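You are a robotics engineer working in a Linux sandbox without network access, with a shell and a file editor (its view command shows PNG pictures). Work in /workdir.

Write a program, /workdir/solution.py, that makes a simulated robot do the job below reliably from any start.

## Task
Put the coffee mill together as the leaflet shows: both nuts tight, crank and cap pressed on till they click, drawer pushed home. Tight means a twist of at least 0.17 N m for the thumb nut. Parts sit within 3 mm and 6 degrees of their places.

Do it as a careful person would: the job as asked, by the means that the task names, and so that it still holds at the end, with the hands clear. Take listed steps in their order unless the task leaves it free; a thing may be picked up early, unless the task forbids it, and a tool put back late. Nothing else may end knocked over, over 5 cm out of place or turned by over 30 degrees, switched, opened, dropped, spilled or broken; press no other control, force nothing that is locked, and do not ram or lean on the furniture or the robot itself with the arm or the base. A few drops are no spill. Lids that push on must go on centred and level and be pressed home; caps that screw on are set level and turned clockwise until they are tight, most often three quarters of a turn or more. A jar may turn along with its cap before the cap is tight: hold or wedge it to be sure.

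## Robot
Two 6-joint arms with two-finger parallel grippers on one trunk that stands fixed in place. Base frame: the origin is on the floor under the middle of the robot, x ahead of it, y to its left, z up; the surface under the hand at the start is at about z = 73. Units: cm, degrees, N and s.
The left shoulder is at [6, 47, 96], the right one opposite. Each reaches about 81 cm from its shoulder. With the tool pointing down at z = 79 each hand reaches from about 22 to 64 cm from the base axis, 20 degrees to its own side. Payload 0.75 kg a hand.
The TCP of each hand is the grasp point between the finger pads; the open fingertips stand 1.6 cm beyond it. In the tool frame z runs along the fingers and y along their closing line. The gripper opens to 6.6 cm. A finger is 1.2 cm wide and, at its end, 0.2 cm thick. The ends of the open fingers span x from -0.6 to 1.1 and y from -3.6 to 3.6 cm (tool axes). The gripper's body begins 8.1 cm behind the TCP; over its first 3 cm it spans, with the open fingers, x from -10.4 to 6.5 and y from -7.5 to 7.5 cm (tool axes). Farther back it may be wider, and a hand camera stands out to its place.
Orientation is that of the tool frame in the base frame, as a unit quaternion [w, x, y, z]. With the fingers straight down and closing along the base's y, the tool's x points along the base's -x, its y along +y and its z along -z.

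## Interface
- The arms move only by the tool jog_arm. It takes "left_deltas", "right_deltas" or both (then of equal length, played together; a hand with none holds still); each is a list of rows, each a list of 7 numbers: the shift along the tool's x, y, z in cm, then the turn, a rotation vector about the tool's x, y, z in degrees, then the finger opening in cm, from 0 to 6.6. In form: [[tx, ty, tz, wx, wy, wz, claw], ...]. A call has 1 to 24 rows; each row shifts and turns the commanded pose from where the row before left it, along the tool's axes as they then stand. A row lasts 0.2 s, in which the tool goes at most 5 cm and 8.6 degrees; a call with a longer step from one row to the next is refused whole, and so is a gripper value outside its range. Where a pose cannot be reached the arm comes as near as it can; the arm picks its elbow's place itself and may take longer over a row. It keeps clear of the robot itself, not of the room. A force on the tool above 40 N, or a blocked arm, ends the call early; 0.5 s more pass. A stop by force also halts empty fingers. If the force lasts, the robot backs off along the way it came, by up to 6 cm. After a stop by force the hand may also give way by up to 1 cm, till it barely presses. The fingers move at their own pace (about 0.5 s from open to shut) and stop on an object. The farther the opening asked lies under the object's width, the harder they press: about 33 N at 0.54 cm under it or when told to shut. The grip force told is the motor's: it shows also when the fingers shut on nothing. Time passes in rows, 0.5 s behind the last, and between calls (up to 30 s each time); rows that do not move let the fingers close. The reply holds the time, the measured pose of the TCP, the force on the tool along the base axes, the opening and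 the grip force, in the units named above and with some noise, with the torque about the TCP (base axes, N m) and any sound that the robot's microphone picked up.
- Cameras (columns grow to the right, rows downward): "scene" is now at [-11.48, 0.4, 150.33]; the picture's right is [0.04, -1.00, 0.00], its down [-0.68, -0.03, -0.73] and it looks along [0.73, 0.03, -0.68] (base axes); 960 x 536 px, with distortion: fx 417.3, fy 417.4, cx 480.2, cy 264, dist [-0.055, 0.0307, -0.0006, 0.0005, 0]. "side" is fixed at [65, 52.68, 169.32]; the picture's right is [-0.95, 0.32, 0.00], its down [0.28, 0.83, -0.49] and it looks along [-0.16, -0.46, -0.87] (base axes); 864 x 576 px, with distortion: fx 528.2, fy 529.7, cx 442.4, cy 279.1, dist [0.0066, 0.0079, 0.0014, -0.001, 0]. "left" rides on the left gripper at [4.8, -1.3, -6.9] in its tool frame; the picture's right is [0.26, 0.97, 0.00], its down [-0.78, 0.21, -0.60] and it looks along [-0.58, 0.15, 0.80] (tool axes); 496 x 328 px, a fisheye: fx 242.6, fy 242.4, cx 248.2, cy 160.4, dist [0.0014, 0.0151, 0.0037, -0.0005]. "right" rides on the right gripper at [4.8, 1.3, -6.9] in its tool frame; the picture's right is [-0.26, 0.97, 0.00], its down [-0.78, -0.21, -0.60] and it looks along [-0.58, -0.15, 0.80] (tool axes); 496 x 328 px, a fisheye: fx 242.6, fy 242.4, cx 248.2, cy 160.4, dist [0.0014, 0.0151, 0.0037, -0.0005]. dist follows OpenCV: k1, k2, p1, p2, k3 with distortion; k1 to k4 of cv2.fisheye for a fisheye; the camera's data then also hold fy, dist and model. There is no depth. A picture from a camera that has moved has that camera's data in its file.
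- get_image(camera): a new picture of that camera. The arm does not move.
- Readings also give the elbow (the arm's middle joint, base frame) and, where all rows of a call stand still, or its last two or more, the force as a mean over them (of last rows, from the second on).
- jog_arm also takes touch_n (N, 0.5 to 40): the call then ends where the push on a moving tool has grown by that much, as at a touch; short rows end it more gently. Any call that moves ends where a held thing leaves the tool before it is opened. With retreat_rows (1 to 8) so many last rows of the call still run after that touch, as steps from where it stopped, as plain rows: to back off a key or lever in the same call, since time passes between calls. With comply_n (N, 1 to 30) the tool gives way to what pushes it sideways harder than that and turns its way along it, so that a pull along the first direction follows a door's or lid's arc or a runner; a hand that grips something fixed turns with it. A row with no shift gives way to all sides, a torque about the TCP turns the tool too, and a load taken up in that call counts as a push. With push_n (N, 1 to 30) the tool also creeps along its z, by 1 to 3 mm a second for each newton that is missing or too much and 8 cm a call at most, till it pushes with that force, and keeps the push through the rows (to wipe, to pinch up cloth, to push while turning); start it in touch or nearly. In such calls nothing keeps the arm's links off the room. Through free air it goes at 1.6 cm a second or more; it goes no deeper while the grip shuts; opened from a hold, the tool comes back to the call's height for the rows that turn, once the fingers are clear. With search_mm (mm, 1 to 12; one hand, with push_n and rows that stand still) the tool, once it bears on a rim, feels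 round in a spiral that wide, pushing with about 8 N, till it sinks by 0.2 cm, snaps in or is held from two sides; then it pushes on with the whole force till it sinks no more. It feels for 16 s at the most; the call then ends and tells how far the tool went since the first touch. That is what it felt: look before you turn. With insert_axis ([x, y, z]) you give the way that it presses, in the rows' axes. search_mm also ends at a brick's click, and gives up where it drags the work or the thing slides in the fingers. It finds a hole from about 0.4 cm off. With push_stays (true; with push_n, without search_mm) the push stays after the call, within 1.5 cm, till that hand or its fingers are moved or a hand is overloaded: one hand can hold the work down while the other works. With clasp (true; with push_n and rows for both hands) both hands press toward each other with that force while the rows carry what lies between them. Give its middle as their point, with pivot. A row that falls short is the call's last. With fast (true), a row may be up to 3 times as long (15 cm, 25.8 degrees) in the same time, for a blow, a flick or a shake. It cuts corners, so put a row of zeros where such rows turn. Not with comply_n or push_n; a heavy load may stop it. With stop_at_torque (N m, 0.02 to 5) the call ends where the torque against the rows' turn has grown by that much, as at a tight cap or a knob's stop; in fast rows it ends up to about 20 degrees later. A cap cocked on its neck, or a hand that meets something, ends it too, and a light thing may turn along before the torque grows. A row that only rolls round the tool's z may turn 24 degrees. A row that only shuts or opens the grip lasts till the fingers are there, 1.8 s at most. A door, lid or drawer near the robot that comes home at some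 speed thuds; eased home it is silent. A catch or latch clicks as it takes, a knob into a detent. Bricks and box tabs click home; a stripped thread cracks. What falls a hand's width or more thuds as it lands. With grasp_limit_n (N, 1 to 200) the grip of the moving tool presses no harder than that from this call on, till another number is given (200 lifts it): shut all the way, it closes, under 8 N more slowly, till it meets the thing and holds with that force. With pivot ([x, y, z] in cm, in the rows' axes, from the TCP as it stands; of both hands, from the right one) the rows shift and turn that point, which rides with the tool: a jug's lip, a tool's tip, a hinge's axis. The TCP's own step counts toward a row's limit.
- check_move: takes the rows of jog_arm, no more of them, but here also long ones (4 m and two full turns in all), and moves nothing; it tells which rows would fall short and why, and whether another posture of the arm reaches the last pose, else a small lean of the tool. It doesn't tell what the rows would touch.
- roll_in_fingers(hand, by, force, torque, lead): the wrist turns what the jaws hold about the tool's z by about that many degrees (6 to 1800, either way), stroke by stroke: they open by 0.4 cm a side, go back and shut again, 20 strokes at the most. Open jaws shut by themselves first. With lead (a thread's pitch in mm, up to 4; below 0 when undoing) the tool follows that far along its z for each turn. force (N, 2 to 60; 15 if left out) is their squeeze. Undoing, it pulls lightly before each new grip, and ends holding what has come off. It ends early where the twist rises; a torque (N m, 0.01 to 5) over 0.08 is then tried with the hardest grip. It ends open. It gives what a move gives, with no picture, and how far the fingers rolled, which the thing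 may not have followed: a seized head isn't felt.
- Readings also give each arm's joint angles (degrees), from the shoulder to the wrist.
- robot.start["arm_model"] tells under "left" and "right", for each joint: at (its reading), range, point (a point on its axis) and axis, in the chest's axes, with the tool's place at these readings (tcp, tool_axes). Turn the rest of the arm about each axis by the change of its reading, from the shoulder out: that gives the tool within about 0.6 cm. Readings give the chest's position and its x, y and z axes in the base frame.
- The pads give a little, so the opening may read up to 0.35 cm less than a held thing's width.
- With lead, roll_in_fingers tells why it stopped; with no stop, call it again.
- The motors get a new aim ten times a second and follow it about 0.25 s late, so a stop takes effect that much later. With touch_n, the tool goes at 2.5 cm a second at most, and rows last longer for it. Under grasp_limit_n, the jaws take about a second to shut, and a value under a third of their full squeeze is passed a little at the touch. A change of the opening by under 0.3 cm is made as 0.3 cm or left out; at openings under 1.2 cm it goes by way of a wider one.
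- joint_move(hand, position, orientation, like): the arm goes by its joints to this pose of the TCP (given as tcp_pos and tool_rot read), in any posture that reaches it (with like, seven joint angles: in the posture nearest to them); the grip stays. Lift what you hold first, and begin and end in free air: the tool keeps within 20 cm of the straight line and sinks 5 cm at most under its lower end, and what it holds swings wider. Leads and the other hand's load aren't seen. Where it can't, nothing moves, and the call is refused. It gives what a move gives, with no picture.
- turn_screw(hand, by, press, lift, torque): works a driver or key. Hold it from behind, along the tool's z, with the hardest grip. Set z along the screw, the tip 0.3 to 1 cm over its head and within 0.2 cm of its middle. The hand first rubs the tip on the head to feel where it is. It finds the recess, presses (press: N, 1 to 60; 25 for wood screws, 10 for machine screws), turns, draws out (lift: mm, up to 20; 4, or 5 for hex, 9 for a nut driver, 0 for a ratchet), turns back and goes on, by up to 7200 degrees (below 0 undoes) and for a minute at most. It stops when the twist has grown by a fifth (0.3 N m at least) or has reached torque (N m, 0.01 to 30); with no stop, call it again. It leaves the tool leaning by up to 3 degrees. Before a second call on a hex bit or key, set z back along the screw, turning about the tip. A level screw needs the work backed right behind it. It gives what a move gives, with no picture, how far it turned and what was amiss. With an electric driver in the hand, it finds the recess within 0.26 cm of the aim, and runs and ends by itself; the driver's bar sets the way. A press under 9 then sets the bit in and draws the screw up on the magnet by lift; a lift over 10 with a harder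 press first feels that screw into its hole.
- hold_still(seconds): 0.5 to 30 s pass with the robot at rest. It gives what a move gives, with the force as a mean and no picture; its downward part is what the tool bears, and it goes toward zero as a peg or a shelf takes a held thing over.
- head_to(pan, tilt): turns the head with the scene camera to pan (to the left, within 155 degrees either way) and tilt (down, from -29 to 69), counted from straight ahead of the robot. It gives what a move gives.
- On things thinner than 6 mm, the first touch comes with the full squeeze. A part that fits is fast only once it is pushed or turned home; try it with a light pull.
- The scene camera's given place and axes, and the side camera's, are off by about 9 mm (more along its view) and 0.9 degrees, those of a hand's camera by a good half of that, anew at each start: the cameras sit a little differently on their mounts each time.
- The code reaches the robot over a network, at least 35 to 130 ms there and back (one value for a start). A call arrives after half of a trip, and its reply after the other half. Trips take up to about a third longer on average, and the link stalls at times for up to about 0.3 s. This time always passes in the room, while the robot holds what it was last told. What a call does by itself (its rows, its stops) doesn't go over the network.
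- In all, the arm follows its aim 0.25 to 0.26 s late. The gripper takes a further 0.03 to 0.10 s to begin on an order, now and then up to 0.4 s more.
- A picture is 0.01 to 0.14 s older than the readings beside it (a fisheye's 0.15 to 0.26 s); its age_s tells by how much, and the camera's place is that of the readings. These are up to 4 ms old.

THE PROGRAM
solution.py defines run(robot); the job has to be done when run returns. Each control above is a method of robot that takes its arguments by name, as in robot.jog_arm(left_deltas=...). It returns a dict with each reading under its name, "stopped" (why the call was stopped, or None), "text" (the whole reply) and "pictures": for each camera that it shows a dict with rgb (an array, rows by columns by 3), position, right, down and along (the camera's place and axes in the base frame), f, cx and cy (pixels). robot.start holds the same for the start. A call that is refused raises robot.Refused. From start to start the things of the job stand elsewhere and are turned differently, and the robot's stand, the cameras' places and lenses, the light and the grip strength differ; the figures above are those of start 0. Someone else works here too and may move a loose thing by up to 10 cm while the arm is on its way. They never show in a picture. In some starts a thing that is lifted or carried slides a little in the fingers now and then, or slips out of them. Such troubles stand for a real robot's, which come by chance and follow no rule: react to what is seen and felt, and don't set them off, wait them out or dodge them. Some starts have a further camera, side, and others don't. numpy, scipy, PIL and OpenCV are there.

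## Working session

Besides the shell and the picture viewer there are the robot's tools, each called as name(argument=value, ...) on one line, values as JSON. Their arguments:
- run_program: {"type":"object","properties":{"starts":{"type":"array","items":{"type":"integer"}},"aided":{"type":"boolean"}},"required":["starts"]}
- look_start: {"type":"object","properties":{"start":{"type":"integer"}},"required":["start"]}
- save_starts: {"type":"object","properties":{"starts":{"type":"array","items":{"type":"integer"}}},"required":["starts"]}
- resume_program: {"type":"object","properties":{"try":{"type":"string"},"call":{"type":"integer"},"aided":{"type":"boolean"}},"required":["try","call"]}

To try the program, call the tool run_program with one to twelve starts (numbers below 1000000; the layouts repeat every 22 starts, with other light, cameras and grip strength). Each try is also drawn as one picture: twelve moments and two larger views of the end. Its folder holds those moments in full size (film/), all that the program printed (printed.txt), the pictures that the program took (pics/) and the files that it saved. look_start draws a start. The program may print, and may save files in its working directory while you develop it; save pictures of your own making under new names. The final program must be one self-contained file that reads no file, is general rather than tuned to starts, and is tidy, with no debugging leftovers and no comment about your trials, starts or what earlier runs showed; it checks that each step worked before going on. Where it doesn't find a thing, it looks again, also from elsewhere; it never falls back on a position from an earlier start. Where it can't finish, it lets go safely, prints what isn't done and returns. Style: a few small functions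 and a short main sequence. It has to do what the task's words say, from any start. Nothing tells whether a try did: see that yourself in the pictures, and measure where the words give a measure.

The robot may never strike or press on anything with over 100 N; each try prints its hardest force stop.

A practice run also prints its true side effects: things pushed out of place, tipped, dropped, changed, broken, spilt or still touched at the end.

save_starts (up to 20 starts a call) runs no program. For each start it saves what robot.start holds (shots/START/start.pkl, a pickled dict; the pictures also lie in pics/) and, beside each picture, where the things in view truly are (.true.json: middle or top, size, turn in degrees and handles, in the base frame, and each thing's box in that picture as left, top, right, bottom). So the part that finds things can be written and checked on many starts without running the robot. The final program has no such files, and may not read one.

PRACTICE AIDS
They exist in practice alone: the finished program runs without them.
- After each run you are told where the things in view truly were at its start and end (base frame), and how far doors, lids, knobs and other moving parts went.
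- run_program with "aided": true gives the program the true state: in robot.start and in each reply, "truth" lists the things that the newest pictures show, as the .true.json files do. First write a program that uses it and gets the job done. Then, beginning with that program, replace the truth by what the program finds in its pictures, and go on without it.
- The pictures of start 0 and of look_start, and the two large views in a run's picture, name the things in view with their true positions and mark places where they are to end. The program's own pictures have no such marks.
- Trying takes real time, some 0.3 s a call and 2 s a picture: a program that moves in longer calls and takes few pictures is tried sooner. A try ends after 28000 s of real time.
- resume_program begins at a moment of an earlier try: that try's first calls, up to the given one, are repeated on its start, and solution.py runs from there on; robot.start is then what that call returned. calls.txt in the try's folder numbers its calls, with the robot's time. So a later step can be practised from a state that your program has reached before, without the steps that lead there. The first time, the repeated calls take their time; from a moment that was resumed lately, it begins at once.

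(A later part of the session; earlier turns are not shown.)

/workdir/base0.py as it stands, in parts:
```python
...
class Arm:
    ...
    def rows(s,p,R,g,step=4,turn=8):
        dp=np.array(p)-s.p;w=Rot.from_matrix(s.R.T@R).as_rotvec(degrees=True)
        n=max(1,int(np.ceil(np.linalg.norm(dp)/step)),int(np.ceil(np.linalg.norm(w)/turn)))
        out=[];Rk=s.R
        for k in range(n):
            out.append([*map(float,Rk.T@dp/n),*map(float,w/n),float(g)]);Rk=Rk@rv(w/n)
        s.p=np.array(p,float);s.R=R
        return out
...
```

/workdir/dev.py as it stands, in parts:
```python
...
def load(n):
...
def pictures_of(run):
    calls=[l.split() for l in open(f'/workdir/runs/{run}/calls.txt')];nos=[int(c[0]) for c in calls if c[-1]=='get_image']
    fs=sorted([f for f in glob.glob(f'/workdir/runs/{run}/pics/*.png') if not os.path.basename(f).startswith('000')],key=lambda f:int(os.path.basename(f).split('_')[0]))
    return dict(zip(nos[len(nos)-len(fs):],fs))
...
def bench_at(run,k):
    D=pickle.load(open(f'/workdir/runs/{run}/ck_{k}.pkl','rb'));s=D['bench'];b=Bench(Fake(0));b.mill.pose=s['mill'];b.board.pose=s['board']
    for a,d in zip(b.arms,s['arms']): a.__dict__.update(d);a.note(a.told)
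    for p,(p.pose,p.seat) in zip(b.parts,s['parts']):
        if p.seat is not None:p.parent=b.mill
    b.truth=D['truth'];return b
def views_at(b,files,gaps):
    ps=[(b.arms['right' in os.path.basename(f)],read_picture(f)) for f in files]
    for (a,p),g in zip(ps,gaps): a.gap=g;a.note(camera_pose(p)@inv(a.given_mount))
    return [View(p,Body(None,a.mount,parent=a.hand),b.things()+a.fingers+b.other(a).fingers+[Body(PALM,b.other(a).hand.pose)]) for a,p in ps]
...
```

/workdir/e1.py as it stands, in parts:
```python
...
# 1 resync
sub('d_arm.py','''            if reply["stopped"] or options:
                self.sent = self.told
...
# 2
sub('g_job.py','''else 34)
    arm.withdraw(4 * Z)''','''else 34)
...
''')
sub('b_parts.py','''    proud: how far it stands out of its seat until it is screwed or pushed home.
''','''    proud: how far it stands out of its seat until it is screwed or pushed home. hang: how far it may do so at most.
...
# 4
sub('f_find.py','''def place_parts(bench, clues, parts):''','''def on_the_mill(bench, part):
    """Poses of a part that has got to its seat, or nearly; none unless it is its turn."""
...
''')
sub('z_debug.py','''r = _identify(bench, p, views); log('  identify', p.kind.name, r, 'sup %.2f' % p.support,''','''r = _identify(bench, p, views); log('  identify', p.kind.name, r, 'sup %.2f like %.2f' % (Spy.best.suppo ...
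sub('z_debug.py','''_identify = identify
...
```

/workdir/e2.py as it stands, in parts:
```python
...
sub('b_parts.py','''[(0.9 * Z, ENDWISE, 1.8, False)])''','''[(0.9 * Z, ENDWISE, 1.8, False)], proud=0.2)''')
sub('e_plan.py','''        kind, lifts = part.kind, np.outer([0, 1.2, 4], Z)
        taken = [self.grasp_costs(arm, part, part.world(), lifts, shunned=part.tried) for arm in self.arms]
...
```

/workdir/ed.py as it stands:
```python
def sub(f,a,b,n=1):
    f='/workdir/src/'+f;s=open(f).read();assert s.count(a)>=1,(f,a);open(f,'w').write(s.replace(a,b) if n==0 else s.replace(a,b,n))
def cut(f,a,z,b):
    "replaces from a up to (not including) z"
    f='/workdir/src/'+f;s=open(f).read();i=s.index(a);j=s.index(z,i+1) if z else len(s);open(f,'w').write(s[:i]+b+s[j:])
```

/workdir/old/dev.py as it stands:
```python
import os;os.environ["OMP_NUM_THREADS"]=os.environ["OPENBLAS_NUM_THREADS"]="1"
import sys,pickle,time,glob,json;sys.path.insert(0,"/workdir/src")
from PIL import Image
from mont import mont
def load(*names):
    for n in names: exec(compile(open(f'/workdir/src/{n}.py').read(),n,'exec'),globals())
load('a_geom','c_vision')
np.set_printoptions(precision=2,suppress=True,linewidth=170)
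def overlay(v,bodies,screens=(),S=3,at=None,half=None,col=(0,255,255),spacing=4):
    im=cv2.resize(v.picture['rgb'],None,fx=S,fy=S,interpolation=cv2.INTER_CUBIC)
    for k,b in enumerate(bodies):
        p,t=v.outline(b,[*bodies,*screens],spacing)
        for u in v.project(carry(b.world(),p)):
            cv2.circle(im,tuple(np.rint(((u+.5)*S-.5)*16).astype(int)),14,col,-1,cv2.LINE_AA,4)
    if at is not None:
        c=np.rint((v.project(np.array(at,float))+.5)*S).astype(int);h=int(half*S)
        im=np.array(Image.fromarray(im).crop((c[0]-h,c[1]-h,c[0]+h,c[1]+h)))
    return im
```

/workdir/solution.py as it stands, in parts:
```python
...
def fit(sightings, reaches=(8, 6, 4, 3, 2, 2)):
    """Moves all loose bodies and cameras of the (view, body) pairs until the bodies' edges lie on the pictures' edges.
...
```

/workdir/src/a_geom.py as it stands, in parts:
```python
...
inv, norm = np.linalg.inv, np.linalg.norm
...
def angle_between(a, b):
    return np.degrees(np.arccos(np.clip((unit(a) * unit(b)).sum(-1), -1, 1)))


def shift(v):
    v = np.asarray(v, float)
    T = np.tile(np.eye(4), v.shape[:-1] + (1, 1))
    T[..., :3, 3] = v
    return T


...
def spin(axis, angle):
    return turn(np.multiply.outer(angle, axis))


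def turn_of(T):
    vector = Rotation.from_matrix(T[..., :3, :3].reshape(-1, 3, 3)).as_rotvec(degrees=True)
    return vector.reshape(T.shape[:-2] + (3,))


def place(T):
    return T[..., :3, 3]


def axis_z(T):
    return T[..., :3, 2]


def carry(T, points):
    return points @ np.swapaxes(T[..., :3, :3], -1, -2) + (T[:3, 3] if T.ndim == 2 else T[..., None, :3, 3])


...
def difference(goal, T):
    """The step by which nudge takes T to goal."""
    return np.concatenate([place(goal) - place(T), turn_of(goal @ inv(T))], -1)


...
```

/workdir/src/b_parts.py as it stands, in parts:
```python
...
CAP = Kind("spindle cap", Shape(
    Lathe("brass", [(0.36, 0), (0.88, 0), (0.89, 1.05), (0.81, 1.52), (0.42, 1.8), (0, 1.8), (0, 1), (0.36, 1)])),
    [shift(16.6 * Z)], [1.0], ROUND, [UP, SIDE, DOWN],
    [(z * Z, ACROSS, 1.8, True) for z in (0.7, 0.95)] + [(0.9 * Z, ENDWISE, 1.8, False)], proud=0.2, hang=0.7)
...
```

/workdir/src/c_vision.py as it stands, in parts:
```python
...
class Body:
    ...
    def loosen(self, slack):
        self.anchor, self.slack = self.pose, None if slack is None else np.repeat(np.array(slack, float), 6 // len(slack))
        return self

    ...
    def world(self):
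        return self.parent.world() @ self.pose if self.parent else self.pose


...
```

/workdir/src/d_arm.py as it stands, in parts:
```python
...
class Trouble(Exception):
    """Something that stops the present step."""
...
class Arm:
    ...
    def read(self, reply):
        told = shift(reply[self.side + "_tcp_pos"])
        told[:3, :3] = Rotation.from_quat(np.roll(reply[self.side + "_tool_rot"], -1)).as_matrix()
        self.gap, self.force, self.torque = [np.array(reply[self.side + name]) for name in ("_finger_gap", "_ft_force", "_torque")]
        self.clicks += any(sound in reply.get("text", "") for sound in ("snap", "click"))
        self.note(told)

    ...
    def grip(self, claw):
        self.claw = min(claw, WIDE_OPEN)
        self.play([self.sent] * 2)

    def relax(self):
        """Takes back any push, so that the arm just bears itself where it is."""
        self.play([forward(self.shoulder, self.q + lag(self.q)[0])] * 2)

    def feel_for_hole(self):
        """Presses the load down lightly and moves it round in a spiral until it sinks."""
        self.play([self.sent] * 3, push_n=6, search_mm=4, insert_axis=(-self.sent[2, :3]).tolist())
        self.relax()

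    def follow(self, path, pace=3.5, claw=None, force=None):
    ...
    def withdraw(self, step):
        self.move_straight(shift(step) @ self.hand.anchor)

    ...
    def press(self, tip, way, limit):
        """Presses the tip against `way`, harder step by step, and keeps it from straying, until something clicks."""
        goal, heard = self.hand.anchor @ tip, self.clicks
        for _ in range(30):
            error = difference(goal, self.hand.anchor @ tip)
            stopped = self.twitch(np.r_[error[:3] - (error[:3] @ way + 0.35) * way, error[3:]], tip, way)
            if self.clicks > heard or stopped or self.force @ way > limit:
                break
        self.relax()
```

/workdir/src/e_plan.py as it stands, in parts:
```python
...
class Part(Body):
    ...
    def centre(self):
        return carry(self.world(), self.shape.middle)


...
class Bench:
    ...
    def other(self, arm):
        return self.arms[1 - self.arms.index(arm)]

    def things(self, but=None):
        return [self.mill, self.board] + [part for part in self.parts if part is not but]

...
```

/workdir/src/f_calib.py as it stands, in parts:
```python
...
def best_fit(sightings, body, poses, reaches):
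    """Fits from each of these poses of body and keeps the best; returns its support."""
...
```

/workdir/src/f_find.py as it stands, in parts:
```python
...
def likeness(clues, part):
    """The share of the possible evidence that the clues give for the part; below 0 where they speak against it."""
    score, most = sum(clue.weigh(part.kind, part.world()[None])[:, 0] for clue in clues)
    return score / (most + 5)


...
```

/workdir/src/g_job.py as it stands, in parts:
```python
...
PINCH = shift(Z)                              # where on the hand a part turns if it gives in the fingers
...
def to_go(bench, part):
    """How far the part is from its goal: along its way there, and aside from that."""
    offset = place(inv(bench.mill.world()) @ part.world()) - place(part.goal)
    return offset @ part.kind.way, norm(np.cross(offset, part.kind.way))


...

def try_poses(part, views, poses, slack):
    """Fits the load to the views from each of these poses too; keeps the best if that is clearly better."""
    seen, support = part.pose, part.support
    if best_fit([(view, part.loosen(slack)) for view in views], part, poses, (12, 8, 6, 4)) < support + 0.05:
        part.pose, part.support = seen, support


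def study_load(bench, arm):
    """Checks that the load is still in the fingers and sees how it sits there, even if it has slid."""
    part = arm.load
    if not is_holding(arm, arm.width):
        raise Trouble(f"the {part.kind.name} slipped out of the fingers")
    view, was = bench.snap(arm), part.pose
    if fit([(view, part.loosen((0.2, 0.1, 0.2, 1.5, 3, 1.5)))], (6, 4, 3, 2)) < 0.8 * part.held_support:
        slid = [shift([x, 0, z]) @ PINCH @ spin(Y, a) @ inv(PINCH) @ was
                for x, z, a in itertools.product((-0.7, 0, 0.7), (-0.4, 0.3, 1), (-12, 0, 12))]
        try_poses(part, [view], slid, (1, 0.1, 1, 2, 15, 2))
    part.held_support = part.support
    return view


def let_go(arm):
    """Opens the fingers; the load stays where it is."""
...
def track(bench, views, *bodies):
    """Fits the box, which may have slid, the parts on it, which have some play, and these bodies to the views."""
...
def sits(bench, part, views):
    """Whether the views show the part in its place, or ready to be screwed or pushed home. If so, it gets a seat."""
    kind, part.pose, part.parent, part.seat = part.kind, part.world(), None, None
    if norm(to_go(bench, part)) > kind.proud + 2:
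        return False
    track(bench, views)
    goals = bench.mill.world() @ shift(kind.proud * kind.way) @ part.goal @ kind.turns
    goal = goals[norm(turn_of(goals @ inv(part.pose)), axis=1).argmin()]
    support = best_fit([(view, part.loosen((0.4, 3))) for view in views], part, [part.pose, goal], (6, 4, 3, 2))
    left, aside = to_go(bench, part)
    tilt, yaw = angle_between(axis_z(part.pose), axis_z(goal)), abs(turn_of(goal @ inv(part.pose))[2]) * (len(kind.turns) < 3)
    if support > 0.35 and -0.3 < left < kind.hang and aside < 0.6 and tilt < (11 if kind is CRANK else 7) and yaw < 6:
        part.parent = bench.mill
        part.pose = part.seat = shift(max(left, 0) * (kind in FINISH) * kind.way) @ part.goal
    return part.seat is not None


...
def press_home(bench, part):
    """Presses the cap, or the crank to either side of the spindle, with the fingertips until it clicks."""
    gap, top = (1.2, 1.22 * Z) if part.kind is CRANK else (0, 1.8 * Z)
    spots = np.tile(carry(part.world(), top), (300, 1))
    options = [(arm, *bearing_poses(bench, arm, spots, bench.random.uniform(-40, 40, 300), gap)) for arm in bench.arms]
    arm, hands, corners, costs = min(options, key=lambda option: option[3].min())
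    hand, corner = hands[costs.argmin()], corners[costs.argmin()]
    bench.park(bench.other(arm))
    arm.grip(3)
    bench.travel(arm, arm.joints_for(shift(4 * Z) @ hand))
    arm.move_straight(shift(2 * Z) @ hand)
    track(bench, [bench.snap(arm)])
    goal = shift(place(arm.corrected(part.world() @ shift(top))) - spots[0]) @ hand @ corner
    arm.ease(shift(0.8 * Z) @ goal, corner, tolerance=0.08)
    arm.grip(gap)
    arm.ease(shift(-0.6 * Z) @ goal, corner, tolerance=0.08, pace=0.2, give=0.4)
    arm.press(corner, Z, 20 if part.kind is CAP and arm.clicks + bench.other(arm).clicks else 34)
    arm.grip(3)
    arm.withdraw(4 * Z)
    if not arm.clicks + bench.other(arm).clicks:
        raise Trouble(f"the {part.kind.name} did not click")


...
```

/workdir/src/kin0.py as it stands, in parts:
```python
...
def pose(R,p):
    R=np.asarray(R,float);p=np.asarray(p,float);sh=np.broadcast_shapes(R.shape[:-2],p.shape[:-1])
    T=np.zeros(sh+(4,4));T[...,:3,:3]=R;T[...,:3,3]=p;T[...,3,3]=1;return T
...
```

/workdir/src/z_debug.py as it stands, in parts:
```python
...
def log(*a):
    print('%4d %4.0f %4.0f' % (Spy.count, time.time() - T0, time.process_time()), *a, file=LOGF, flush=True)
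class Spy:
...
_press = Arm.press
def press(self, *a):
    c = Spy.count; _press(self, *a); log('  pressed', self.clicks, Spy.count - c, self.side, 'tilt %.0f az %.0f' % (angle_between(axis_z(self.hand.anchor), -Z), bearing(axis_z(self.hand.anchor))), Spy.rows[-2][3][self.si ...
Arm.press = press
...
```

```bash
cd /workdir && cp -r src bak/src_0014 && python3 - <<'E'
from ed import *
sub('d_arm.py','''        """Presses the tip against `way`, harder step by step, and keeps it from straying, until something clicks."""
''','''        """Presses the tip against `way`, harder step by step, until something clicks. Returns how far it strayed."""
''')
sub('d_arm.py','''                break
        self.relax()''','''                break
        strayed = norm(np.cross(place(goal) - place(self.hand.anchor @ tip), way))
        self.relax()
        return strayed''')
sub('g_job.py','''    arm.press(corner, Z, 20 if part.kind is CAP and arm.clicks + bench.other(arm).clicks else 34)
    arm.grip(3)
    arm.withdraw(4 * Z)
    if not arm.clicks + bench.other(arm).clicks:
        raise Trouble(f"the {part.kind.name} did not click")
''','''    clicked = bench.clicks()
    strayed = arm.press(corner, Z, 20 if part.kind is CAP and clicked else 34)
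    arm.grip(3)
    arm.withdraw(4 * Z)
    if not bench.clicks():
        raise Trouble(f"the {part.kind.name} did not click")
    if strayed > 0.35 and not clicked:
        raise Trouble(f"the fingertips slid off the {part.kind.name} as it clicked")
''')
sub('e_plan.py','''    def things(self''','''    def clicks(self):
        return sum(arm.clicks for arm in self.arms)

    def things(self''')
sub('z_debug.py',"c = Spy.count; _press(self, *a); log('  pressed'","c = Spy.count; r = _press(self, *a); log('  pressed'")
sub('z_debug.py',"Spy.rows[-2][3][self.side + '_ft_force'])","Spy.rows[-2][3][self.side + '_ft_force'], r); return r")
sub('g_job.py','''    goals = bench.mill.world() @ shift(kind.proud * kind.way) @ part.goal @ kind.turns
    goal = goals[norm(turn_of(goals @ inv(part.pose)), axis=1).argmin()]
''','''    goal, poses = bench.mill.world() @ shift(kind.proud * kind.way) @ part.goal, part.pose @ kind.turns
    part.pose = poses[norm(turn_of(goal @ inv(poses)), axis=1).argmin()]
''')
sub('g_job.py','''    if norm(to_go(bench, part)) > kind.proud + 2:
        return False
    track(bench, views)
    goal, poses = bench.mill.world() @ shift(kind.proud * kind.way) @ part.goal, part.pose @ kind.turns
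    part.pose = poses[norm(turn_of(goal @ inv(poses)), axis=1).argmin()]
''','''    if norm(to_go(bench, part)) > kind.proud + 2:
        return False
    track(bench, views)
    goal, poses = bench.mill.world() @ shift(kind.proud * kind.way) @ part.goal, part.pose @ kind.turns
    part.pose = poses[norm(turn_of(goal @ inv(poses)), axis=1).argmin()]
''')
sub('g_job.py','''def try_poses(part, views, poses, slack):
    """Fits the load to the views from each of these poses too; keeps the best if that is clearly better."""
    seen, support = part.pose, part.support
    if best_fit([(view, part.loosen(slack)) for view in views], part, poses, (12, 8, 6, 4)) < support + 0.05:
''','''def try_poses(part, views, poses, slack, margin=0.05):
    """Fits the load to the views from each of these poses too; keeps the best if that is clearly better."""
    seen, support = part.pose, part.support
    if best_fit([(view, part.loosen(slack)) for view in views], part, poses, (12, 8, 6, 4)) < support + margin:
''')
sub('g_job.py','''        try_poses(part, [view], slid, (1, 0.1, 1, 2, 15, 2))
    part.held_support''','''        try_poses(part, [view], slid, (1, 0.1, 1, 2, 15, 2))
    if part.support < 0.35:
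        down = -arm.hand.pose[2, :3] * [1, 0, 1]
        sunk = [PINCH @ spin(Y, a) @ inv(PINCH) @ shift(depth * down) @ was for depth in np.arange(1, 4.6, 0.7) for a in range(-24, 25, 8)]
        try_poses(part, [view], sunk, (1, 0.1, 1, 2, 15, 2), 0.12)
    part.held_support''')
E
cat > t_a.py <<'E'
from dev import *
run='044_start149';P=pictures_of(run);b=bench_at(run,0)
print([k for k in P if 105<k<130])
L=open(f'runs/{run}/log.txt').read().split('\n')
print('\n'.join(l[:170] for l in L if l[:4].strip().isdigit() and 106<=int(l[:4])<=114))
E
python3 t_a.py
```

```text
[114, 123, 124, 128, 129]
 106  348   61    jog l 1 claw 2.4  pos [63.24, 21.13, 81.03] F [-8.8, 2.5, 5.1] M [-0.02, 0.13, -0.25] gap 2.44 0.0 
 107  349   61    jog l 1 claw 2.4  pos [63.26, 21.13, 80.72] F [-9.8, 3.0, 4.5] M [-0.03, 0.15, -0.28] gap 2.44 0.0 
 108  349   61    jog l 1 claw 2.4  pos [63.26, 21.14, 80.49] F [-8.1, 2.0, 4.0] M [-0.02, 0.16, -0.23] gap 2.44 0.0 
 109  349   61    jog l 1 claw 2.4  pos [63.31, 21.12, 80.49] F [-3.2, 1.3, 4.1] M [-0.02, 0.13, -0.22] gap 2.44 0.1 
 110  350   61    jog l 1 claw 2.4  pos [63.36, 21.12, 80.5] F [-2.4, 0.8, 3.5] M [-0.04, 0.16, -0.23] gap 2.44 0.2 
 111  350   61    jog l 1 claw 2.4  pos [63.21, 21.24, 80.28] F [-7.0, 1.8, 3.1] M [0.05, -0.02, 0.01] gap 2.44 0.0 
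 111  350   61   eased True 7 [ 0.05 -0.04 -1.27] left [ 0.04 -0.08  0.11 -0.39 -0.45  0.06]
 112  351   61    jog l 2 claw 0.0  pos [63.22, 21.21, 80.29] F [-6.0, 1.9, 2.9] M [0.11, -0.05, -0.02] gap 0.87 32.5 
 112  351   61 > lift 
 113  353   61    jog l 6 claw 0.0  pos [63.15, 21.26, 84.11] F [13.8, -2.9, -6.6] M [0.02, 0.09, -0.18] gap 0.61 32.8 
 113  353   61    followed left q [-14.  47.  72. -57.  43.  89.] miss [-0.02 -0.15  0.13 -0.5  -0.19  0.31] [ 0.05 -0.06  0.16]
 114  356   61   study burr spindle sup 0.26 moved [  0.08  -0.02   1.43   0.34 -14.67  -0.22] gap 0.61
 114  357   62 > insert 
```

```bash
cd /workdir && cat > t_a.py <<'E'
from dev import *
run='044_start149';P=pictures_of(run);b=bench_at(run,0)
arm=b.arms[0];part=b.parts[0]
# in-hand pose at the grasp
told=None
rows,_=pickle.load(open(f'runs/{run}/rows.pkl','rb'))
for side,r,o,d in rows:
    if side=='left' and np.allclose(d['left_tcp_pos'],[63.22,21.21,80.29]): arm.read(d);break
part.pose=inv(arm.hand.pose)@shift([63.29,21.14,74.64]);part.pose=shift(-carry(part.pose,5.2*Z)[1]*Y)@part.pose
part.parent,arm.load,arm.width,part.held_support=arm.hand,part,1.0,0.55
v=views_at(b,[P[114]],[0.61])[0]
b.snap=lambda arm:v
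was=part.pose;t=time.time()
study_load(b,arm)
print(time.time()-t,part.support,difference(part.pose,was),place(part.world()),angle_between(axis_z(part.world()),Z))
Image.fromarray(overlay(v,[part],S=3,at=part.centre(),half=130)).save('v/a.png')
E
python3 t_a.py
```

```text
1.204695224761963 0.6285664008615347 [ 2.85 -0.13  2.63  0.42 -2.62 -0.59] [63.15 21.09 74.59] 2.413906894094006
```

View /workdir/v/a.png

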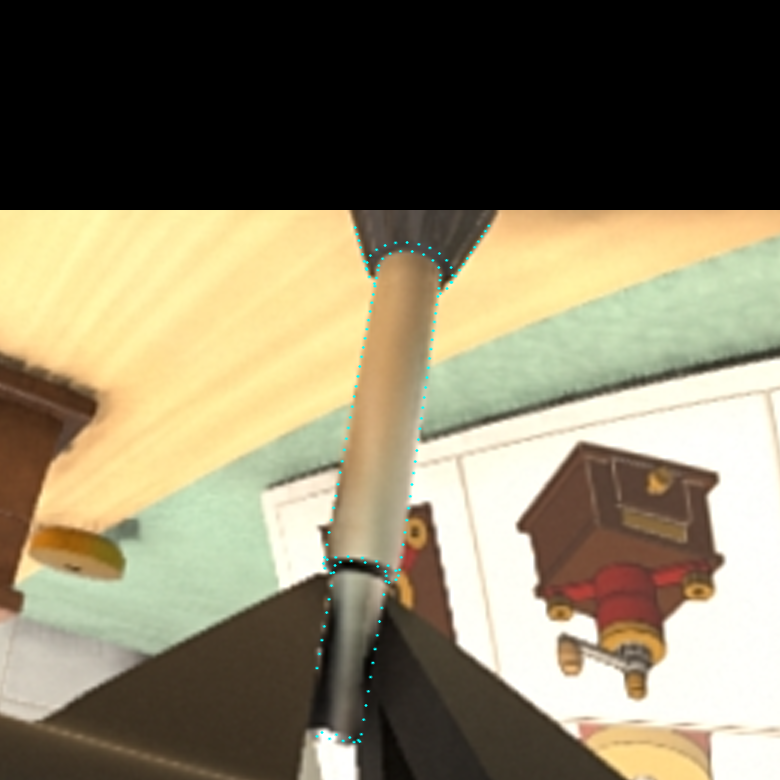

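```bash
cd /workdir && (time timeout 560 python3 t_mock.py 13) 2>&1 | tail -20; cat src/[a-g]_*.py > solution.py; python3 -m py_compile solution.py; wc solution.py; python3 -m pyflakes solution.py 2>&1 | head; awk 'length>140' solution.py | wc -l
```

```text
13 thumb nut pick r turn r 4 tilt 48 elbow [51. 76.] pitch [56. 21.] calls 344 4s
13 hopper lid pick r calls 400 1s
13 setting collar pick r calls 449 2s
13 mill crank pick l pick r pick lTraceback (most recent call last):
  File "/workdir/t_mock.py", line 55, in <module>
    t=time.time();print(n,p.kind.name,end='');persist(b,assemble,p);print(' calls',R.calls,'%.0fs'%(time.time()-t))
                                              ~~~~~~~^^^^^^^^^^^^^^
  File "/workdir/src/g_job.py", line 570, in persist
    return step(bench, *arguments)
  File "/workdir/src/g_job.py", line 560, in assemble
    FINISH[part.kind](bench, part)
    ~~~~~~~~~~~~~~~~~^^^^^^^^^^^^^
  File "/workdir/src/g_job.py", line 403, in press_home
    if strayed > 0.35 and not clicked:
       ^^^^^^^^^^^^^^
TypeError: '>' not supported between instances of 'NoneType' and 'float'

real	0m21.466s
user	0m20.708s
sys	0m0.544s
  1975  12996 101358 solution.py
python3.13: No module named pyflakes
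1
```

```bash
cd /workdir && grep -n "press" t_mock.py; awk 'length>140' solution.py
```

```text
16:        s.state.update({side+'_tcp_pos':place(P).tolist(),side+'_tool_rot':np.roll(Rotation.from_matrix(P[:3,:3]).as_quat(),1).tolist(),side+'_finger_gap':r[6] or s.width,'stopped':None,'text':'snap' if s.pressing else '',side+'_torque':[0,0,s.calls*.02]})
35:_press=Arm.press
36:def pr(s,*a): R.pressing=1;_press(s,*a);R.pressing=0
37:Arm.press=pr
51:    R=Mock(n);R.pressing=0;R.picked=None;R.width=0;b=Bench(R);R.attach(b);b.board.pose=pickle.load(open(f'data/{n}.pkl','rb'))['bench']['board'];G=pickle.load(open(f'data/gt{n}.pkl','rb'))
    Lathe("brass", [(0, 0), (0.36, 0), (0.36, 0.98), (0.77, 0.98), (0.77, 2.06), (0.62, 2.21), (0, 2.21)], shift([0, -9.09, 2.06]) @ spin(X, 90))),
```

```bash
cd /workdir && sed -i 's/def pr(s,\*a): R.pressing=1;_press(s,\*a);R.pressing=0/def pr(s,*a): R.pressing=1;r=_press(s,*a);R.pressing=0;return r/' t_mock.py && python3 - <<'E'
from ed import *
sub('b_parts.py','(0.62, 2.21), (0, 2.21)], shift([0, -9.09, 2.06]) @ spin(X, 90))),','(0.62, 2.21), (0, 2.21)],\n          shift([0, -9.09, 2.06]) @ spin(X, 90))),')
E
(time timeout 560 python3 t_mock.py 13) 2>&1 | tail -22 | cut -c1-200; cat src/[a-g]_*.py > solution.py; python3 -m py_compile solution.py; cp -r src bak/src_0015; grep -n "open(\|truth\|aided\|debug\|trial\b" solution.py
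```

```text
13 thumb nut pick r turn l 5 tilt 36 elbow [61. 62.] pitch [39. 37.] calls 240 4s
13 thumb nut pick r turn r 4 tilt 48 elbow [51. 76.] pitch [56. 21.] calls 344 4s
13 hopper lid pick r calls 400 1s
13 setting collar pick r calls 449 2s
13 mill crank pick l pick r pick l calls 567 5s
13 spindle cap shove 6 pick r calls 646 2s
13 grounds drawer pick r calls 745 2s
Setback: the crank would not stay square to the box.
Setback: the crank would not stay square to the box.
Setback: the crank would not stay square to the box.
Setback: the crank would not stay square to the box.
Setback: the crank would not stay square to the box.
Setback: the crank would not stay square to the box.
Setback: the crank would not stay square to the box.
Setback: the crank would not stay square to the box.
Setback: the crank would not stay square to the box.
Setback: the crank would not stay square to the box.
 shove -5.924346827820093 box [0.   0.07 0.  ]

real	0m28.338s
user	0m27.469s
sys	0m0.549s
1359:               key=lambda trial: fit([(view, trial) for view in views], (7, 5, 4, 3, 2, 2)) + likeness(clues, trial))
```

```bash
cd /workdir && python3 - <<'E'
from ed import *
sub('f_find.py','key=lambda trial: fit([(view, trial) for view in views], (7, 5, 4, 3, 2, 2)) + likeness(clues, trial))','key=lambda guess: fit([(view, guess) for view in views], (7, 5, 4, 3, 2, 2)) + likeness(clues, guess))')
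sub('f_find.py','trials','variants',0)
E
cat src/[a-g]_*.py > solution.py; python3 -m py_compile solution.py; rm -rf bak/src_0015; cp -r src bak/src_0015; grep -n "trial" solution.py; md5sum solution.py; df -h /workdir | tail -1
```

```text
9e803214d7265ae7328ba9c9de7151a7  solution.py
/dev/vda        252G   12G   71G  14% /
```

run_program(starts=[152,153,154,155,156,157,158,159,160,161,162,163], aided=false)

```text
start 152: the program ran to its end; ended at 2442 s after 1378 calls; force stops 0; side effects: none; picture: runs/045_start152/film.png
truly, at the start (base frame, cm): burr spindle middle [58.1, 27.9, 78.0], turned -123.0 degrees; burr ring middle [45.9, 11.3, 75.3], turned 80.0 degrees; bean hopper middle [56.6, -25.6, 77.2], turned 64.0 degrees; hopper lid middle [50.8, -42.2, 75.4], turned 152.0 degrees; setting collar middle [44.5, -30.0, 75.1], turned -120.0 degrees; grounds drawer middle [42.2, 1.4, 76.4], turned 1.0 degrees; thumb nut middle [67.2, -33.8, 75.3], turned -131.0 degrees; thumb nut middle [42.9, -15.6, 75.3], turned 44.0 degrees; mill crank middle [57.6, 18.4, 75.6], turned -155.0 degrees; spindle cap middle [65.2, -18.8, 75.4], turned 18.0 degrees; mill box middle [55.5, -9.5, 79.1], turned -90.0 degrees; coffee mill board middle [54.5, -9.5, 73.7], turned -90.0 degrees
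truly, at the end (base frame, cm): burr spindle middle [55.3, -9.2, 87.1], turned 165.0 degrees; burr ring middle [55.3, -9.0, 83.6], turned 21.0 degrees; bean hopper middle [55.3, -9.1, 84.8], turned -45.0 degrees; hopper lid middle [55.3, -9.2, 87.7], turned 153.0 degrees; setting collar middle [55.3, -9.3, 89.2], turned -59.0 degrees; grounds drawer middle [52.5, -9.1, 77.4], turned -89.0 degrees; thumb nut middle [50.8, -4.8, 83.3], turned 144.0 degrees; thumb nut middle [59.7, -13.4, 83.3], turned 114.0 degrees; mill crank middle [55.3, -13.1, 91.5], turned -89.0 degrees; spindle cap middle [55.3, -9.4, 92.1], turned -41.0 degrees
Setback: the thumb nut does not sit in its place.
The mill is put together.

start 153: the program ran to its end; ended at 2475 s after 1448 calls; force stops 0; side effects: none; picture: runs/045_start153/film.png
truly, at the start (base frame, cm): burr spindle middle [60.3, 21.9, 79.5], turned -28.0 degrees; burr ring middle [45.3, -3.9, 75.3], turned 11.0 degrees; bean hopper middle [54.5, -24.5, 77.2], turned 0.0 degrees; hopper lid middle [40.6, -21.4, 74.9], turned 135.0 degrees; setting collar middle [68.4, -32.9, 74.5], turned 142.0 degrees; grounds drawer middle [44.5, 19.4, 76.4], turned -16.0 degrees; thumb nut middle [54.6, -31.3, 75.3], turned 165.0 degrees; thumb nut middle [65.8, -43.1, 75.3], turned 44.0 degrees; mill crank middle [55.3, 27.8, 74.1], turned 177.0 degrees; spindle cap middle [42.8, -13.6, 75.4], turned 38.0 degrees; mill box middle [55.5, -9.5, 79.1], turned -90.0 degrees; coffee mill board middle [54.5, -9.5, 73.7], turned -90.0 degrees
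truly, at the end (base frame, cm): burr spindle middle [55.8, -10.2, 87.1], turned -20.0 degrees; burr ring middle [55.8, -10.1, 83.6], turned 85.0 degrees; bean hopper middle [55.8, -10.1, 84.8], turned -50.0 degrees; hopper lid middle [55.8, -10.2, 87.7], turned -22.0 degrees; setting collar middle [55.8, -10.2, 89.2], turned -161.0 degrees; grounds drawer middle [53.0, -9.9, 77.4], turned -94.0 degrees; thumb nut middle [51.7, -5.4, 83.3], turned 45.0 degrees; thumb nut middle [59.8, -14.8, 83.3], turned 116.0 degrees; mill crank middle [55.6, -14.0, 91.5], turned -94.0 degrees; spindle cap middle [55.8, -10.4, 92.0], turned -62.0 degrees
Setback: the setting collar sits badly in the fingers.
The mill is put together.

start 154: the program ran to its end; ended at 2590 s after 1527 calls; force stops 0; side effects: none; picture: runs/045_start154/film.png
truly, at the start (base frame, cm): burr spindle middle [65.2, 10.2, 79.5], turned -70.0 degrees; burr ring middle [40.7, -2.2, 74.9], turned 144.0 degrees; bean hopper middle [59.3, -12.5, 77.2], turned -173.0 degrees; hopper lid middle [41.8, -26.8, 75.4], turned -149.0 degrees; setting collar middle [50.7, -37.5, 73.6], turned -27.0 degrees; grounds drawer middle [44.7, 13.8, 76.4], turned -93.0 degrees; thumb nut middle [48.7, -13.7, 75.3], turned -56.0 degrees; thumb nut middle [52.2, -25.7, 75.3], turned 2.0 degrees; mill crank middle [58.5, 35.9, 74.8], turned 25.0 degrees; spindle cap middle [63.3, -35.6, 73.9], turned 179.0 degrees; mill box middle [55.5, 0.5, 79.1], turned -90.0 degrees; coffee mill board middle [54.5, 0.5, 73.7], turned -90.0 degrees
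truly, at the end (base frame, cm): burr spindle middle [56.1, 0.2, 87.1], turned -88.0 degrees; burr ring middle [56.1, 0.2, 83.6], turned 31.0 degrees; bean hopper middle [56.1, 0.3, 84.8], turned 137.0 degrees; hopper lid middle [56.1, 0.2, 87.7], turned 164.0 degrees; setting collar middle [56.1, 0.2, 89.2], turned -46.0 degrees; grounds drawer middle [53.3, 0.1, 77.4], turned -88.0 degrees; thumb nut middle [60.6, -3.9, 83.3], turned 1.0 degrees; thumb nut middle [51.5, 4.6, 83.3], turned -98.0 degrees; mill crank middle [56.2, -3.6, 91.5], turned -89.0 degrees; spindle cap middle [56.1, 0.1, 92.0], turned -24.0 degrees
The mill is put together.

start 155: the program ran to its end; ended at 2415 s after 1417 calls; force stops 0; side effects: none; picture: runs/045_start155/film.png
truly, at the start (base frame, cm): burr spindle middle [62.4, 26.7, 79.5], turned -98.0 degrees; burr ring middle [50.8, 29.4, 75.3], turned 32.0 degrees; bean hopper middle [54.5, -19.5, 77.2], turned 0.0 degrees; hopper lid middle [68.4, -29.0, 74.9], turned 98.0 degrees; setting collar middle [40.6, -19.6, 74.5], turned 63.0 degrees; grounds drawer middle [39.9, 14.0, 76.0], turned 177.0 degrees; thumb nut middle [44.5, -28.2, 75.3], turned -166.0 degrees; thumb nut middle [58.6, -38.0, 75.3], turned 157.0 degrees; mill crank middle [56.9, 33.0, 74.9], turned -75.0 degrees; spindle cap middle [42.7, -32.5, 75.4], turned -120.0 degrees; mill box middle [55.5, -4.5, 79.1], turned -90.0 degrees; coffee mill board middle [54.5, -4.5, 73.7], turned -90.0 degrees; coffee mill leaflet middle [78.8, 15.3, 86.3], turned -90.0 degrees
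truly, at the end (base frame, cm): burr spindle middle [55.3, -4.8, 87.1], turned -66.0 degrees; burr ring middle [55.3, -4.7, 83.6], turned 99.0 degrees; bean hopper middle [55.3, -4.8, 84.8], turned -49.0 degrees; hopper lid middle [55.3, -4.8, 87.7], turned 165.0 degrees; setting collar middle [55.2, -4.8, 89.2], turned -29.0 degrees; grounds drawer middle [52.6, -4.4, 77.4], turned -94.0 degrees; thumb nut middle [59.3, -9.4, 83.3], turned -80.0 degrees; thumb nut middle [51.2, 0.0, 83.3], turned 177.0 degrees; mill crank middle [54.9, -8.7, 91.5], turned -95.0 degrees; spindle cap middle [55.3, -5.0, 92.0], turned 134.0 degrees
The mill is put together.

start 156: the program ran to its end; ended at 2531 s after 1460 calls; force stops 0; side effects: none; picture: runs/045_start156/film.png
truly, at the start (base frame, cm): burr spindle middle [66.4, 23.8, 79.5], turned 142.0 degrees; burr ring middle [52.8, 24.7, 75.3], turned 73.0 degrees; bean hopper middle [54.5, -14.5, 77.2], turned 0.0 degrees; hopper lid middle [67.0, -23.7, 75.4], turned 80.0 degrees; setting collar middle [42.4, -12.7, 75.1], turned -35.0 degrees; grounds drawer middle [39.8, 4.0, 76.1], turned -26.0 degrees; thumb nut middle [53.2, -27.4, 75.3], turned -16.0 degrees; thumb nut middle [62.3, -29.7, 75.3], turned -167.0 degrees; mill crank middle [55.3, 38.6, 74.6], turned -14.0 degrees; spindle cap middle [49.6, -9.0, 75.4], turned -130.0 degrees; mill box middle [55.5, 0.5, 79.1], turned -90.0 degrees; coffee mill board middle [54.5, 0.5, 73.7], turned -90.0 degrees
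truly, at the end (base frame, cm): burr spindle middle [54.4, -0.3, 87.1], turned 40.0 degrees; burr ring middle [54.3, -0.1, 83.6], turned 65.0 degrees; bean hopper middle [54.4, -0.2, 84.8], turned -54.0 degrees; hopper lid middle [54.4, -0.3, 87.7], turned 43.0 degrees; setting collar middle [54.4, -0.3, 89.2], turned -131.0 degrees; grounds drawer middle [51.6, 0.2, 77.4], turned -99.0 degrees; thumb nut middle [58.0, -5.2, 83.3], turned -88.0 degrees; thumb nut middle [50.7, 4.8, 83.3], turned 87.0 degrees; mill crank middle [53.7, -4.0, 91.5], turned -101.0 degrees; spindle cap middle [54.3, -0.4, 92.0], turned 167.0 degrees
The mill is put together.

start 157: the program ran to its end; ended at 2569 s after 1444 calls; force stops 0; side effects: none; picture: runs/045_start157/film.png
truly, at the start (base frame, cm): burr spindle middle [65.2, 13.4, 79.5], turned -159.0 degrees; burr ring middle [41.6, 13.7, 75.3], turned 161.0 degrees; bean hopper middle [51.0, -22.5, 77.2], turned 166.0 degrees; hopper lid middle [62.5, -45.5, 74.9], turned 142.0 degrees; setting collar middle [66.8, -19.7, 75.1], turned 59.0 degrees; grounds drawer middle [41.7, -6.2, 76.4], turned 1.0 degrees; thumb nut middle [45.4, -39.9, 75.3], turned -77.0 degrees; thumb nut middle [61.5, -32.2, 75.3], turned 45.0 degrees; mill crank middle [58.4, 20.7, 75.6], turned 95.0 degrees; spindle cap middle [55.1, -38.9, 75.4], turned -163.0 degrees; mill box middle [55.5, -9.5, 79.1], turned -90.0 degrees; coffee mill board middle [54.5, -9.5, 73.7], turned -90.0 degrees
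truly, at the end (base frame, cm): burr spindle middle [55.9, -9.9, 87.1], turned -131.0 degrees; burr ring middle [55.8, -9.8, 83.6], turned 113.0 degrees; bean hopper middle [55.8, -9.8, 84.8], turned 130.0 degrees; hopper lid middle [55.9, -9.8, 87.7], turned -69.0 degrees; setting collar middle [55.8, -9.9, 89.2], turned 77.0 degrees; grounds drawer middle [53.1, -9.3, 77.4], turned -96.0 degrees; thumb nut middle [51.9, -4.9, 83.3], turned 141.0 degrees; thumb nut middle [59.8, -14.5, 83.3], turned 109.0 degrees; mill crank middle [55.5, -13.7, 91.4], turned -95.0 degrees; spindle cap middle [55.8, -10.1, 92.1], turned -175.0 degrees
Setback: the thumb nut slipped out of the fingers.
The mill is put together.

start 158: the program ran to its end; ended at 2565 s after 1460 calls; force stops 0; side effects: none; picture: runs/045_start158/film.png
truly, at the start (base frame, cm): burr spindle middle [63.1, 30.9, 79.5], turned -25.0 degrees; burr ring middle [52.4, 17.1, 75.3], turned 165.0 degrees; bean hopper middle [54.5, -14.5, 77.2], turned 0.0 degrees; hopper lid middle [65.4, -22.4, 75.4], turned 101.0 degrees; setting collar middle [53.6, -29.9, 75.1], turned -69.0 degrees; grounds drawer middle [40.2, 12.3, 76.2], turned 136.0 degrees; thumb nut middle [43.9, -8.5, 75.3], turned -16.0 degrees; thumb nut middle [42.8, -22.9, 75.3], turned 58.0 degrees; mill crank middle [53.8, 26.0, 75.6], turned 140.0 degrees; spindle cap middle [43.8, -4.3, 75.4], turned -162.0 degrees; mill box middle [55.5, 0.5, 79.1], turned -90.0 degrees; coffee mill board middle [54.5, 0.5, 73.7], turned -90.0 degrees
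truly, at the end (base frame, cm): burr spindle middle [55.3, 0.0, 87.1], turned -134.0 degrees; burr ring middle [55.3, 0.2, 83.6], turned -156.0 degrees; bean hopper middle [55.3, 0.1, 84.8], turned -51.0 degrees; hopper lid middle [55.3, 0.0, 87.7], turned 58.0 degrees; setting collar middle [55.3, 0.0, 89.2], turned -132.0 degrees; grounds drawer middle [52.6, 0.4, 77.4], turned -95.0 degrees; thumb nut middle [59.3, -4.6, 83.3], turned -92.0 degrees; thumb nut middle [51.4, 5.0, 83.3], turned -74.0 degrees; mill crank middle [54.9, -3.9, 91.4], turned -97.0 degrees; spindle cap middle [55.3, -0.2, 92.1], turned -133.0 degrees
The mill is put together.

start 159: the program ran to its end; ended at 2513 s after 1474 calls; force stops 0; side effects: none; picture: runs/045_start159/film.png
truly, at the start (base frame, cm): burr spindle middle [55.7, 34.1, 79.5], turned -9.0 degrees; burr ring middle [40.7, 19.6, 74.9], turned -65.0 degrees; bean hopper middle [39.6, -17.9, 76.6], turned -78.0 degrees; hopper lid middle [64.7, -29.5, 75.4], turned 37.0 degrees; setting collar middle [42.6, -33.3, 75.1], turned -156.0 degrees; grounds drawer middle [51.4, 13.4, 76.4], turned -90.0 degrees; thumb nut middle [45.9, -6.4, 75.3], turned -33.0 degrees; thumb nut middle [57.2, -30.0, 75.3], turned -128.0 degrees; mill crank middle [53.4, 28.2, 75.6], turned -164.0 degrees; spindle cap middle [67.2, -14.6, 75.4], turned -165.0 degrees; mill box middle [55.5, 0.5, 79.1], turned -90.0 degrees; coffee mill board middle [54.5, 0.5, 73.7], turned -90.0 degrees
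truly, at the end (base frame, cm): burr spindle middle [55.4, 0.3, 87.1], turned -79.0 degrees; burr ring middle [55.4, 0.5, 83.6], turned 102.0 degrees; bean hopper middle [55.4, 0.4, 84.8], turned 129.0 degrees; hopper lid middle [55.4, 0.3, 87.7], turned -14.0 degrees; setting collar middle [55.4, 0.3, 89.2], turned 119.0 degrees; grounds drawer middle [52.6, 0.6, 77.4], turned -96.0 degrees; thumb nut middle [59.3, -4.4, 83.3], turned -109.0 degrees; thumb nut middle [51.5, 5.2, 83.3], turned 134.0 degrees; mill crank middle [55.1, -3.5, 91.5], turned -94.0 degrees; spindle cap middle [55.4, 0.2, 92.0], turned 175.0 degrees
Setback: the right arm was stopped in row 6 (right hand): the held thing left the tool.
The mill is put together.

start 160: the program ran to its end; ended at 2495 s after 1389 calls; force stops 1, the hardest at 40 N; side effects: none; picture: runs/045_start160/film.png
truly, at the start (base frame, cm): burr spindle middle [61.7, 28.5, 79.5], turned 180.0 degrees; burr ring middle [42.0, 5.0, 75.3], turned 9.0 degrees; bean hopper middle [57.9, -13.9, 77.2], turned -6.0 degrees; hopper lid middle [64.5, -34.2, 75.4], turned -72.0 degrees; setting collar middle [40.4, -4.0, 74.4], turned -97.0 degrees; grounds drawer middle [53.1, 19.9, 76.4], turned 106.0 degrees; thumb nut middle [49.5, -26.2, 75.3], turned -137.0 degrees; thumb nut middle [65.3, -23.2, 75.3], turned 35.0 degrees; mill crank middle [53.7, 30.0, 76.1], turned 0.0 degrees; spindle cap middle [47.7, -15.9, 75.4], turned -110.0 degrees; mill box middle [55.5, 0.5, 79.1], turned -90.0 degrees; coffee mill board middle [54.5, 0.5, 73.7], turned -90.0 degrees
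truly, at the end (base frame, cm): burr spindle middle [55.9, -0.6, 87.1], turned 172.0 degrees; burr ring middle [55.9, -0.5, 83.6], turned 24.0 degrees; bean hopper middle [55.8, -0.5, 84.8], turned -51.0 degrees; hopper lid middle [55.9, -0.6, 87.7], turned -19.0 degrees; setting collar middle [55.9, -0.6, 89.2], turned -79.0 degrees; grounds drawer middle [53.1, -0.1, 77.4], turned -96.0 degrees; thumb nut middle [59.8, -5.3, 83.3], turned -58.0 degrees; thumb nut middle [51.9, 4.4, 83.3], turned 18.0 degrees; mill crank middle [55.3, -4.4, 91.5], turned -98.0 degrees; spindle cap middle [55.9, -0.7, 92.0], turned -71.0 degrees
Setback: the right arm was stopped in row 5 (right hand): the force on the tool passed its limit at 40 N (the readings are from after the stop).
The mill is put together.

start 161: the program ran to its end; ended at 2693 s after 1537 calls; force stops 0; side effects: none; picture: runs/045_start161/film.png
truly, at the start (base frame, cm): burr spindle middle [59.3, 32.4, 78.0], turned -7.0 degrees; burr ring middle [45.3, 21.1, 75.3], turned -176.0 degrees; bean hopper middle [54.5, -19.5, 77.2], turned 0.0 degrees; hopper lid middle [68.4, -32.2, 74.9], turned -63.0 degrees; setting collar middle [48.8, -37.4, 75.1], turned 96.0 degrees; grounds drawer middle [40.1, 10.7, 76.1], turned -133.0 degrees; thumb nut middle [67.1, -20.8, 75.3], turned -102.0 degrees; thumb nut middle [37.9, -15.5, 73.8], turned -91.0 degrees; mill crank middle [58.6, 21.0, 75.6], turned 86.0 degrees; spindle cap middle [59.0, -34.9, 75.4], turned -142.0 degrees; mill box middle [55.5, -4.5, 79.1], turned -90.0 degrees; coffee mill board middle [54.5, -4.5, 73.7], turned -90.0 degrees
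truly, at the end (base frame, cm): burr spindle middle [55.4, -5.1, 87.1], turned -74.0 degrees; burr ring middle [55.3, -4.9, 83.6], turned -140.0 degrees; bean hopper middle [55.4, -5.0, 84.8], turned -50.0 degrees; hopper lid middle [55.4, -5.1, 87.7], turned 8.0 degrees; setting collar middle [55.4, -5.1, 89.2], turned 8.0 degrees; grounds drawer middle [52.6, -4.7, 77.4], turned -95.0 degrees; thumb nut middle [51.4, -0.2, 83.3], turned 173.0 degrees; thumb nut middle [59.4, -9.7, 83.3], turned 74.0 degrees; mill crank middle [55.1, -8.9, 91.5], turned -95.0 degrees; spindle cap middle [55.4, -5.2, 92.1], turned -101.0 degrees
Setback: the spindle cap slipped out of the fingers.
Setback: the left arm was stopped in row 7 (left hand): the held thing left the tool.
The mill is put together.

start 162: the program ran to its end; ended at 2503 s after 1480 calls; force stops 0; side effects: none; picture: runs/045_start162/film.png
truly, at the start (base frame, cm): burr spindle middle [60.3, 25.4, 79.5], turned 105.0 degrees; burr ring middle [40.5, 19.9, 74.8], turned -160.0 degrees; bean hopper middle [54.0, -10.3, 77.2], turned 179.0 degrees; hopper lid middle [67.4, -17.0, 75.3], turned -158.0 degrees; setting collar middle [53.7, -26.8, 75.1], turned -90.0 degrees; grounds drawer middle [42.3, 0.3, 76.4], turned -10.0 degrees; thumb nut middle [40.4, -14.8, 74.0], turned 87.0 degrees; thumb nut middle [52.3, -37.9, 73.8], turned 120.0 degrees; mill crank middle [51.3, 37.7, 75.6], turned 89.0 degrees; spindle cap middle [43.7, -26.5, 75.4], turned -40.0 degrees; mill box middle [55.5, 0.5, 79.1], turned -90.0 degrees; coffee mill board middle [54.5, 0.5, 73.7], turned -90.0 degrees
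truly, at the end (base frame, cm): burr spindle middle [54.4, -0.4, 87.1], turned 90.0 degrees; burr ring middle [54.4, -0.3, 83.6], turned -27.0 degrees; bean hopper middle [54.5, -0.3, 84.8], turned 123.0 degrees; hopper lid middle [54.4, -0.4, 87.7], turned -139.0 degrees; setting collar middle [54.4, -0.4, 89.2], turned 25.0 degrees; grounds drawer middle [51.8, 0.4, 77.4], turned -101.0 degrees; thumb nut middle [57.9, -5.4, 83.3], turned -65.0 degrees; thumb nut middle [51.1, 5.0, 83.3], turned -86.0 degrees; mill crank middle [53.7, -4.2, 91.5], turned -102.0 degrees; spindle cap middle [54.4, -0.6, 92.0], turned 18.0 degrees
The mill is put together.

start 163: the program ran to its end; ended at 2626 s after 1452 calls; force stops 0; side effects: none; picture: runs/045_start163/film.png
truly, at the start (base frame, cm): burr spindle middle [65.5, 24.0, 79.5], turned 1.0 degrees; burr ring middle [51.4, 6.1, 75.3], turned -105.0 degrees; bean hopper middle [54.5, -19.5, 77.2], turned 0.0 degrees; hopper lid middle [42.0, -24.4, 75.4], turned -27.0 degrees; setting collar middle [42.7, -37.8, 75.1], turned -78.0 degrees; grounds drawer middle [42.1, 18.6, 76.4], turned 167.0 degrees; thumb nut middle [42.3, -6.9, 75.3], turned -63.0 degrees; thumb nut middle [64.0, -35.4, 75.3], turned -116.0 degrees; mill crank middle [54.6, 27.8, 75.4], turned -59.0 degrees; spindle cap middle [63.9, -27.9, 75.4], turned 104.0 degrees; mill box middle [55.5, -4.5, 79.1], turned -90.0 degrees; coffee mill board middle [54.5, -4.5, 73.7], turned -90.0 degrees
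truly, at the end (base frame, cm): burr spindle middle [55.2, -5.5, 87.1], turned 25.0 degrees; burr ring middle [55.2, -5.4, 83.6], turned -93.0 degrees; bean hopper middle [55.2, -5.4, 84.8], turned -51.0 degrees; hopper lid middle [55.2, -5.5, 87.7], turned 81.0 degrees; setting collar middle [55.2, -5.5, 89.2], turned -115.0 degrees; grounds drawer middle [52.4, -5.2, 77.4], turned -96.0 degrees; thumb nut middle [51.2, -0.6, 83.3], turned -86.0 degrees; thumb nut middle [59.0, -10.3, 83.3], turned -51.0 degrees; mill crank middle [54.8, -9.3, 91.5], turned -96.0 degrees; spindle cap middle [55.2, -5.6, 92.0], turned 43.0 degrees
The mill is put together.
```

```bash
cd /workdir; ls runs/045_start160; cat runs/045_start160/printed.txt; head -3 runs/045_start160/calls.txt; grep -n -v "jog_arm$\|get_image$\|head_to$" runs/045_start160/calls.txt | head
```

```text
calls.txt
film
film.png
pics
printed.txt
solution.py
Setback: the right arm was stopped in row 5 (right hand): the force on the tool passed its limit at 40 N (the readings are from after the stop).
The mill is put together.
1 3.9 s jog_arm
2 7.8 s jog_arm
3 9.1 s head_to
```

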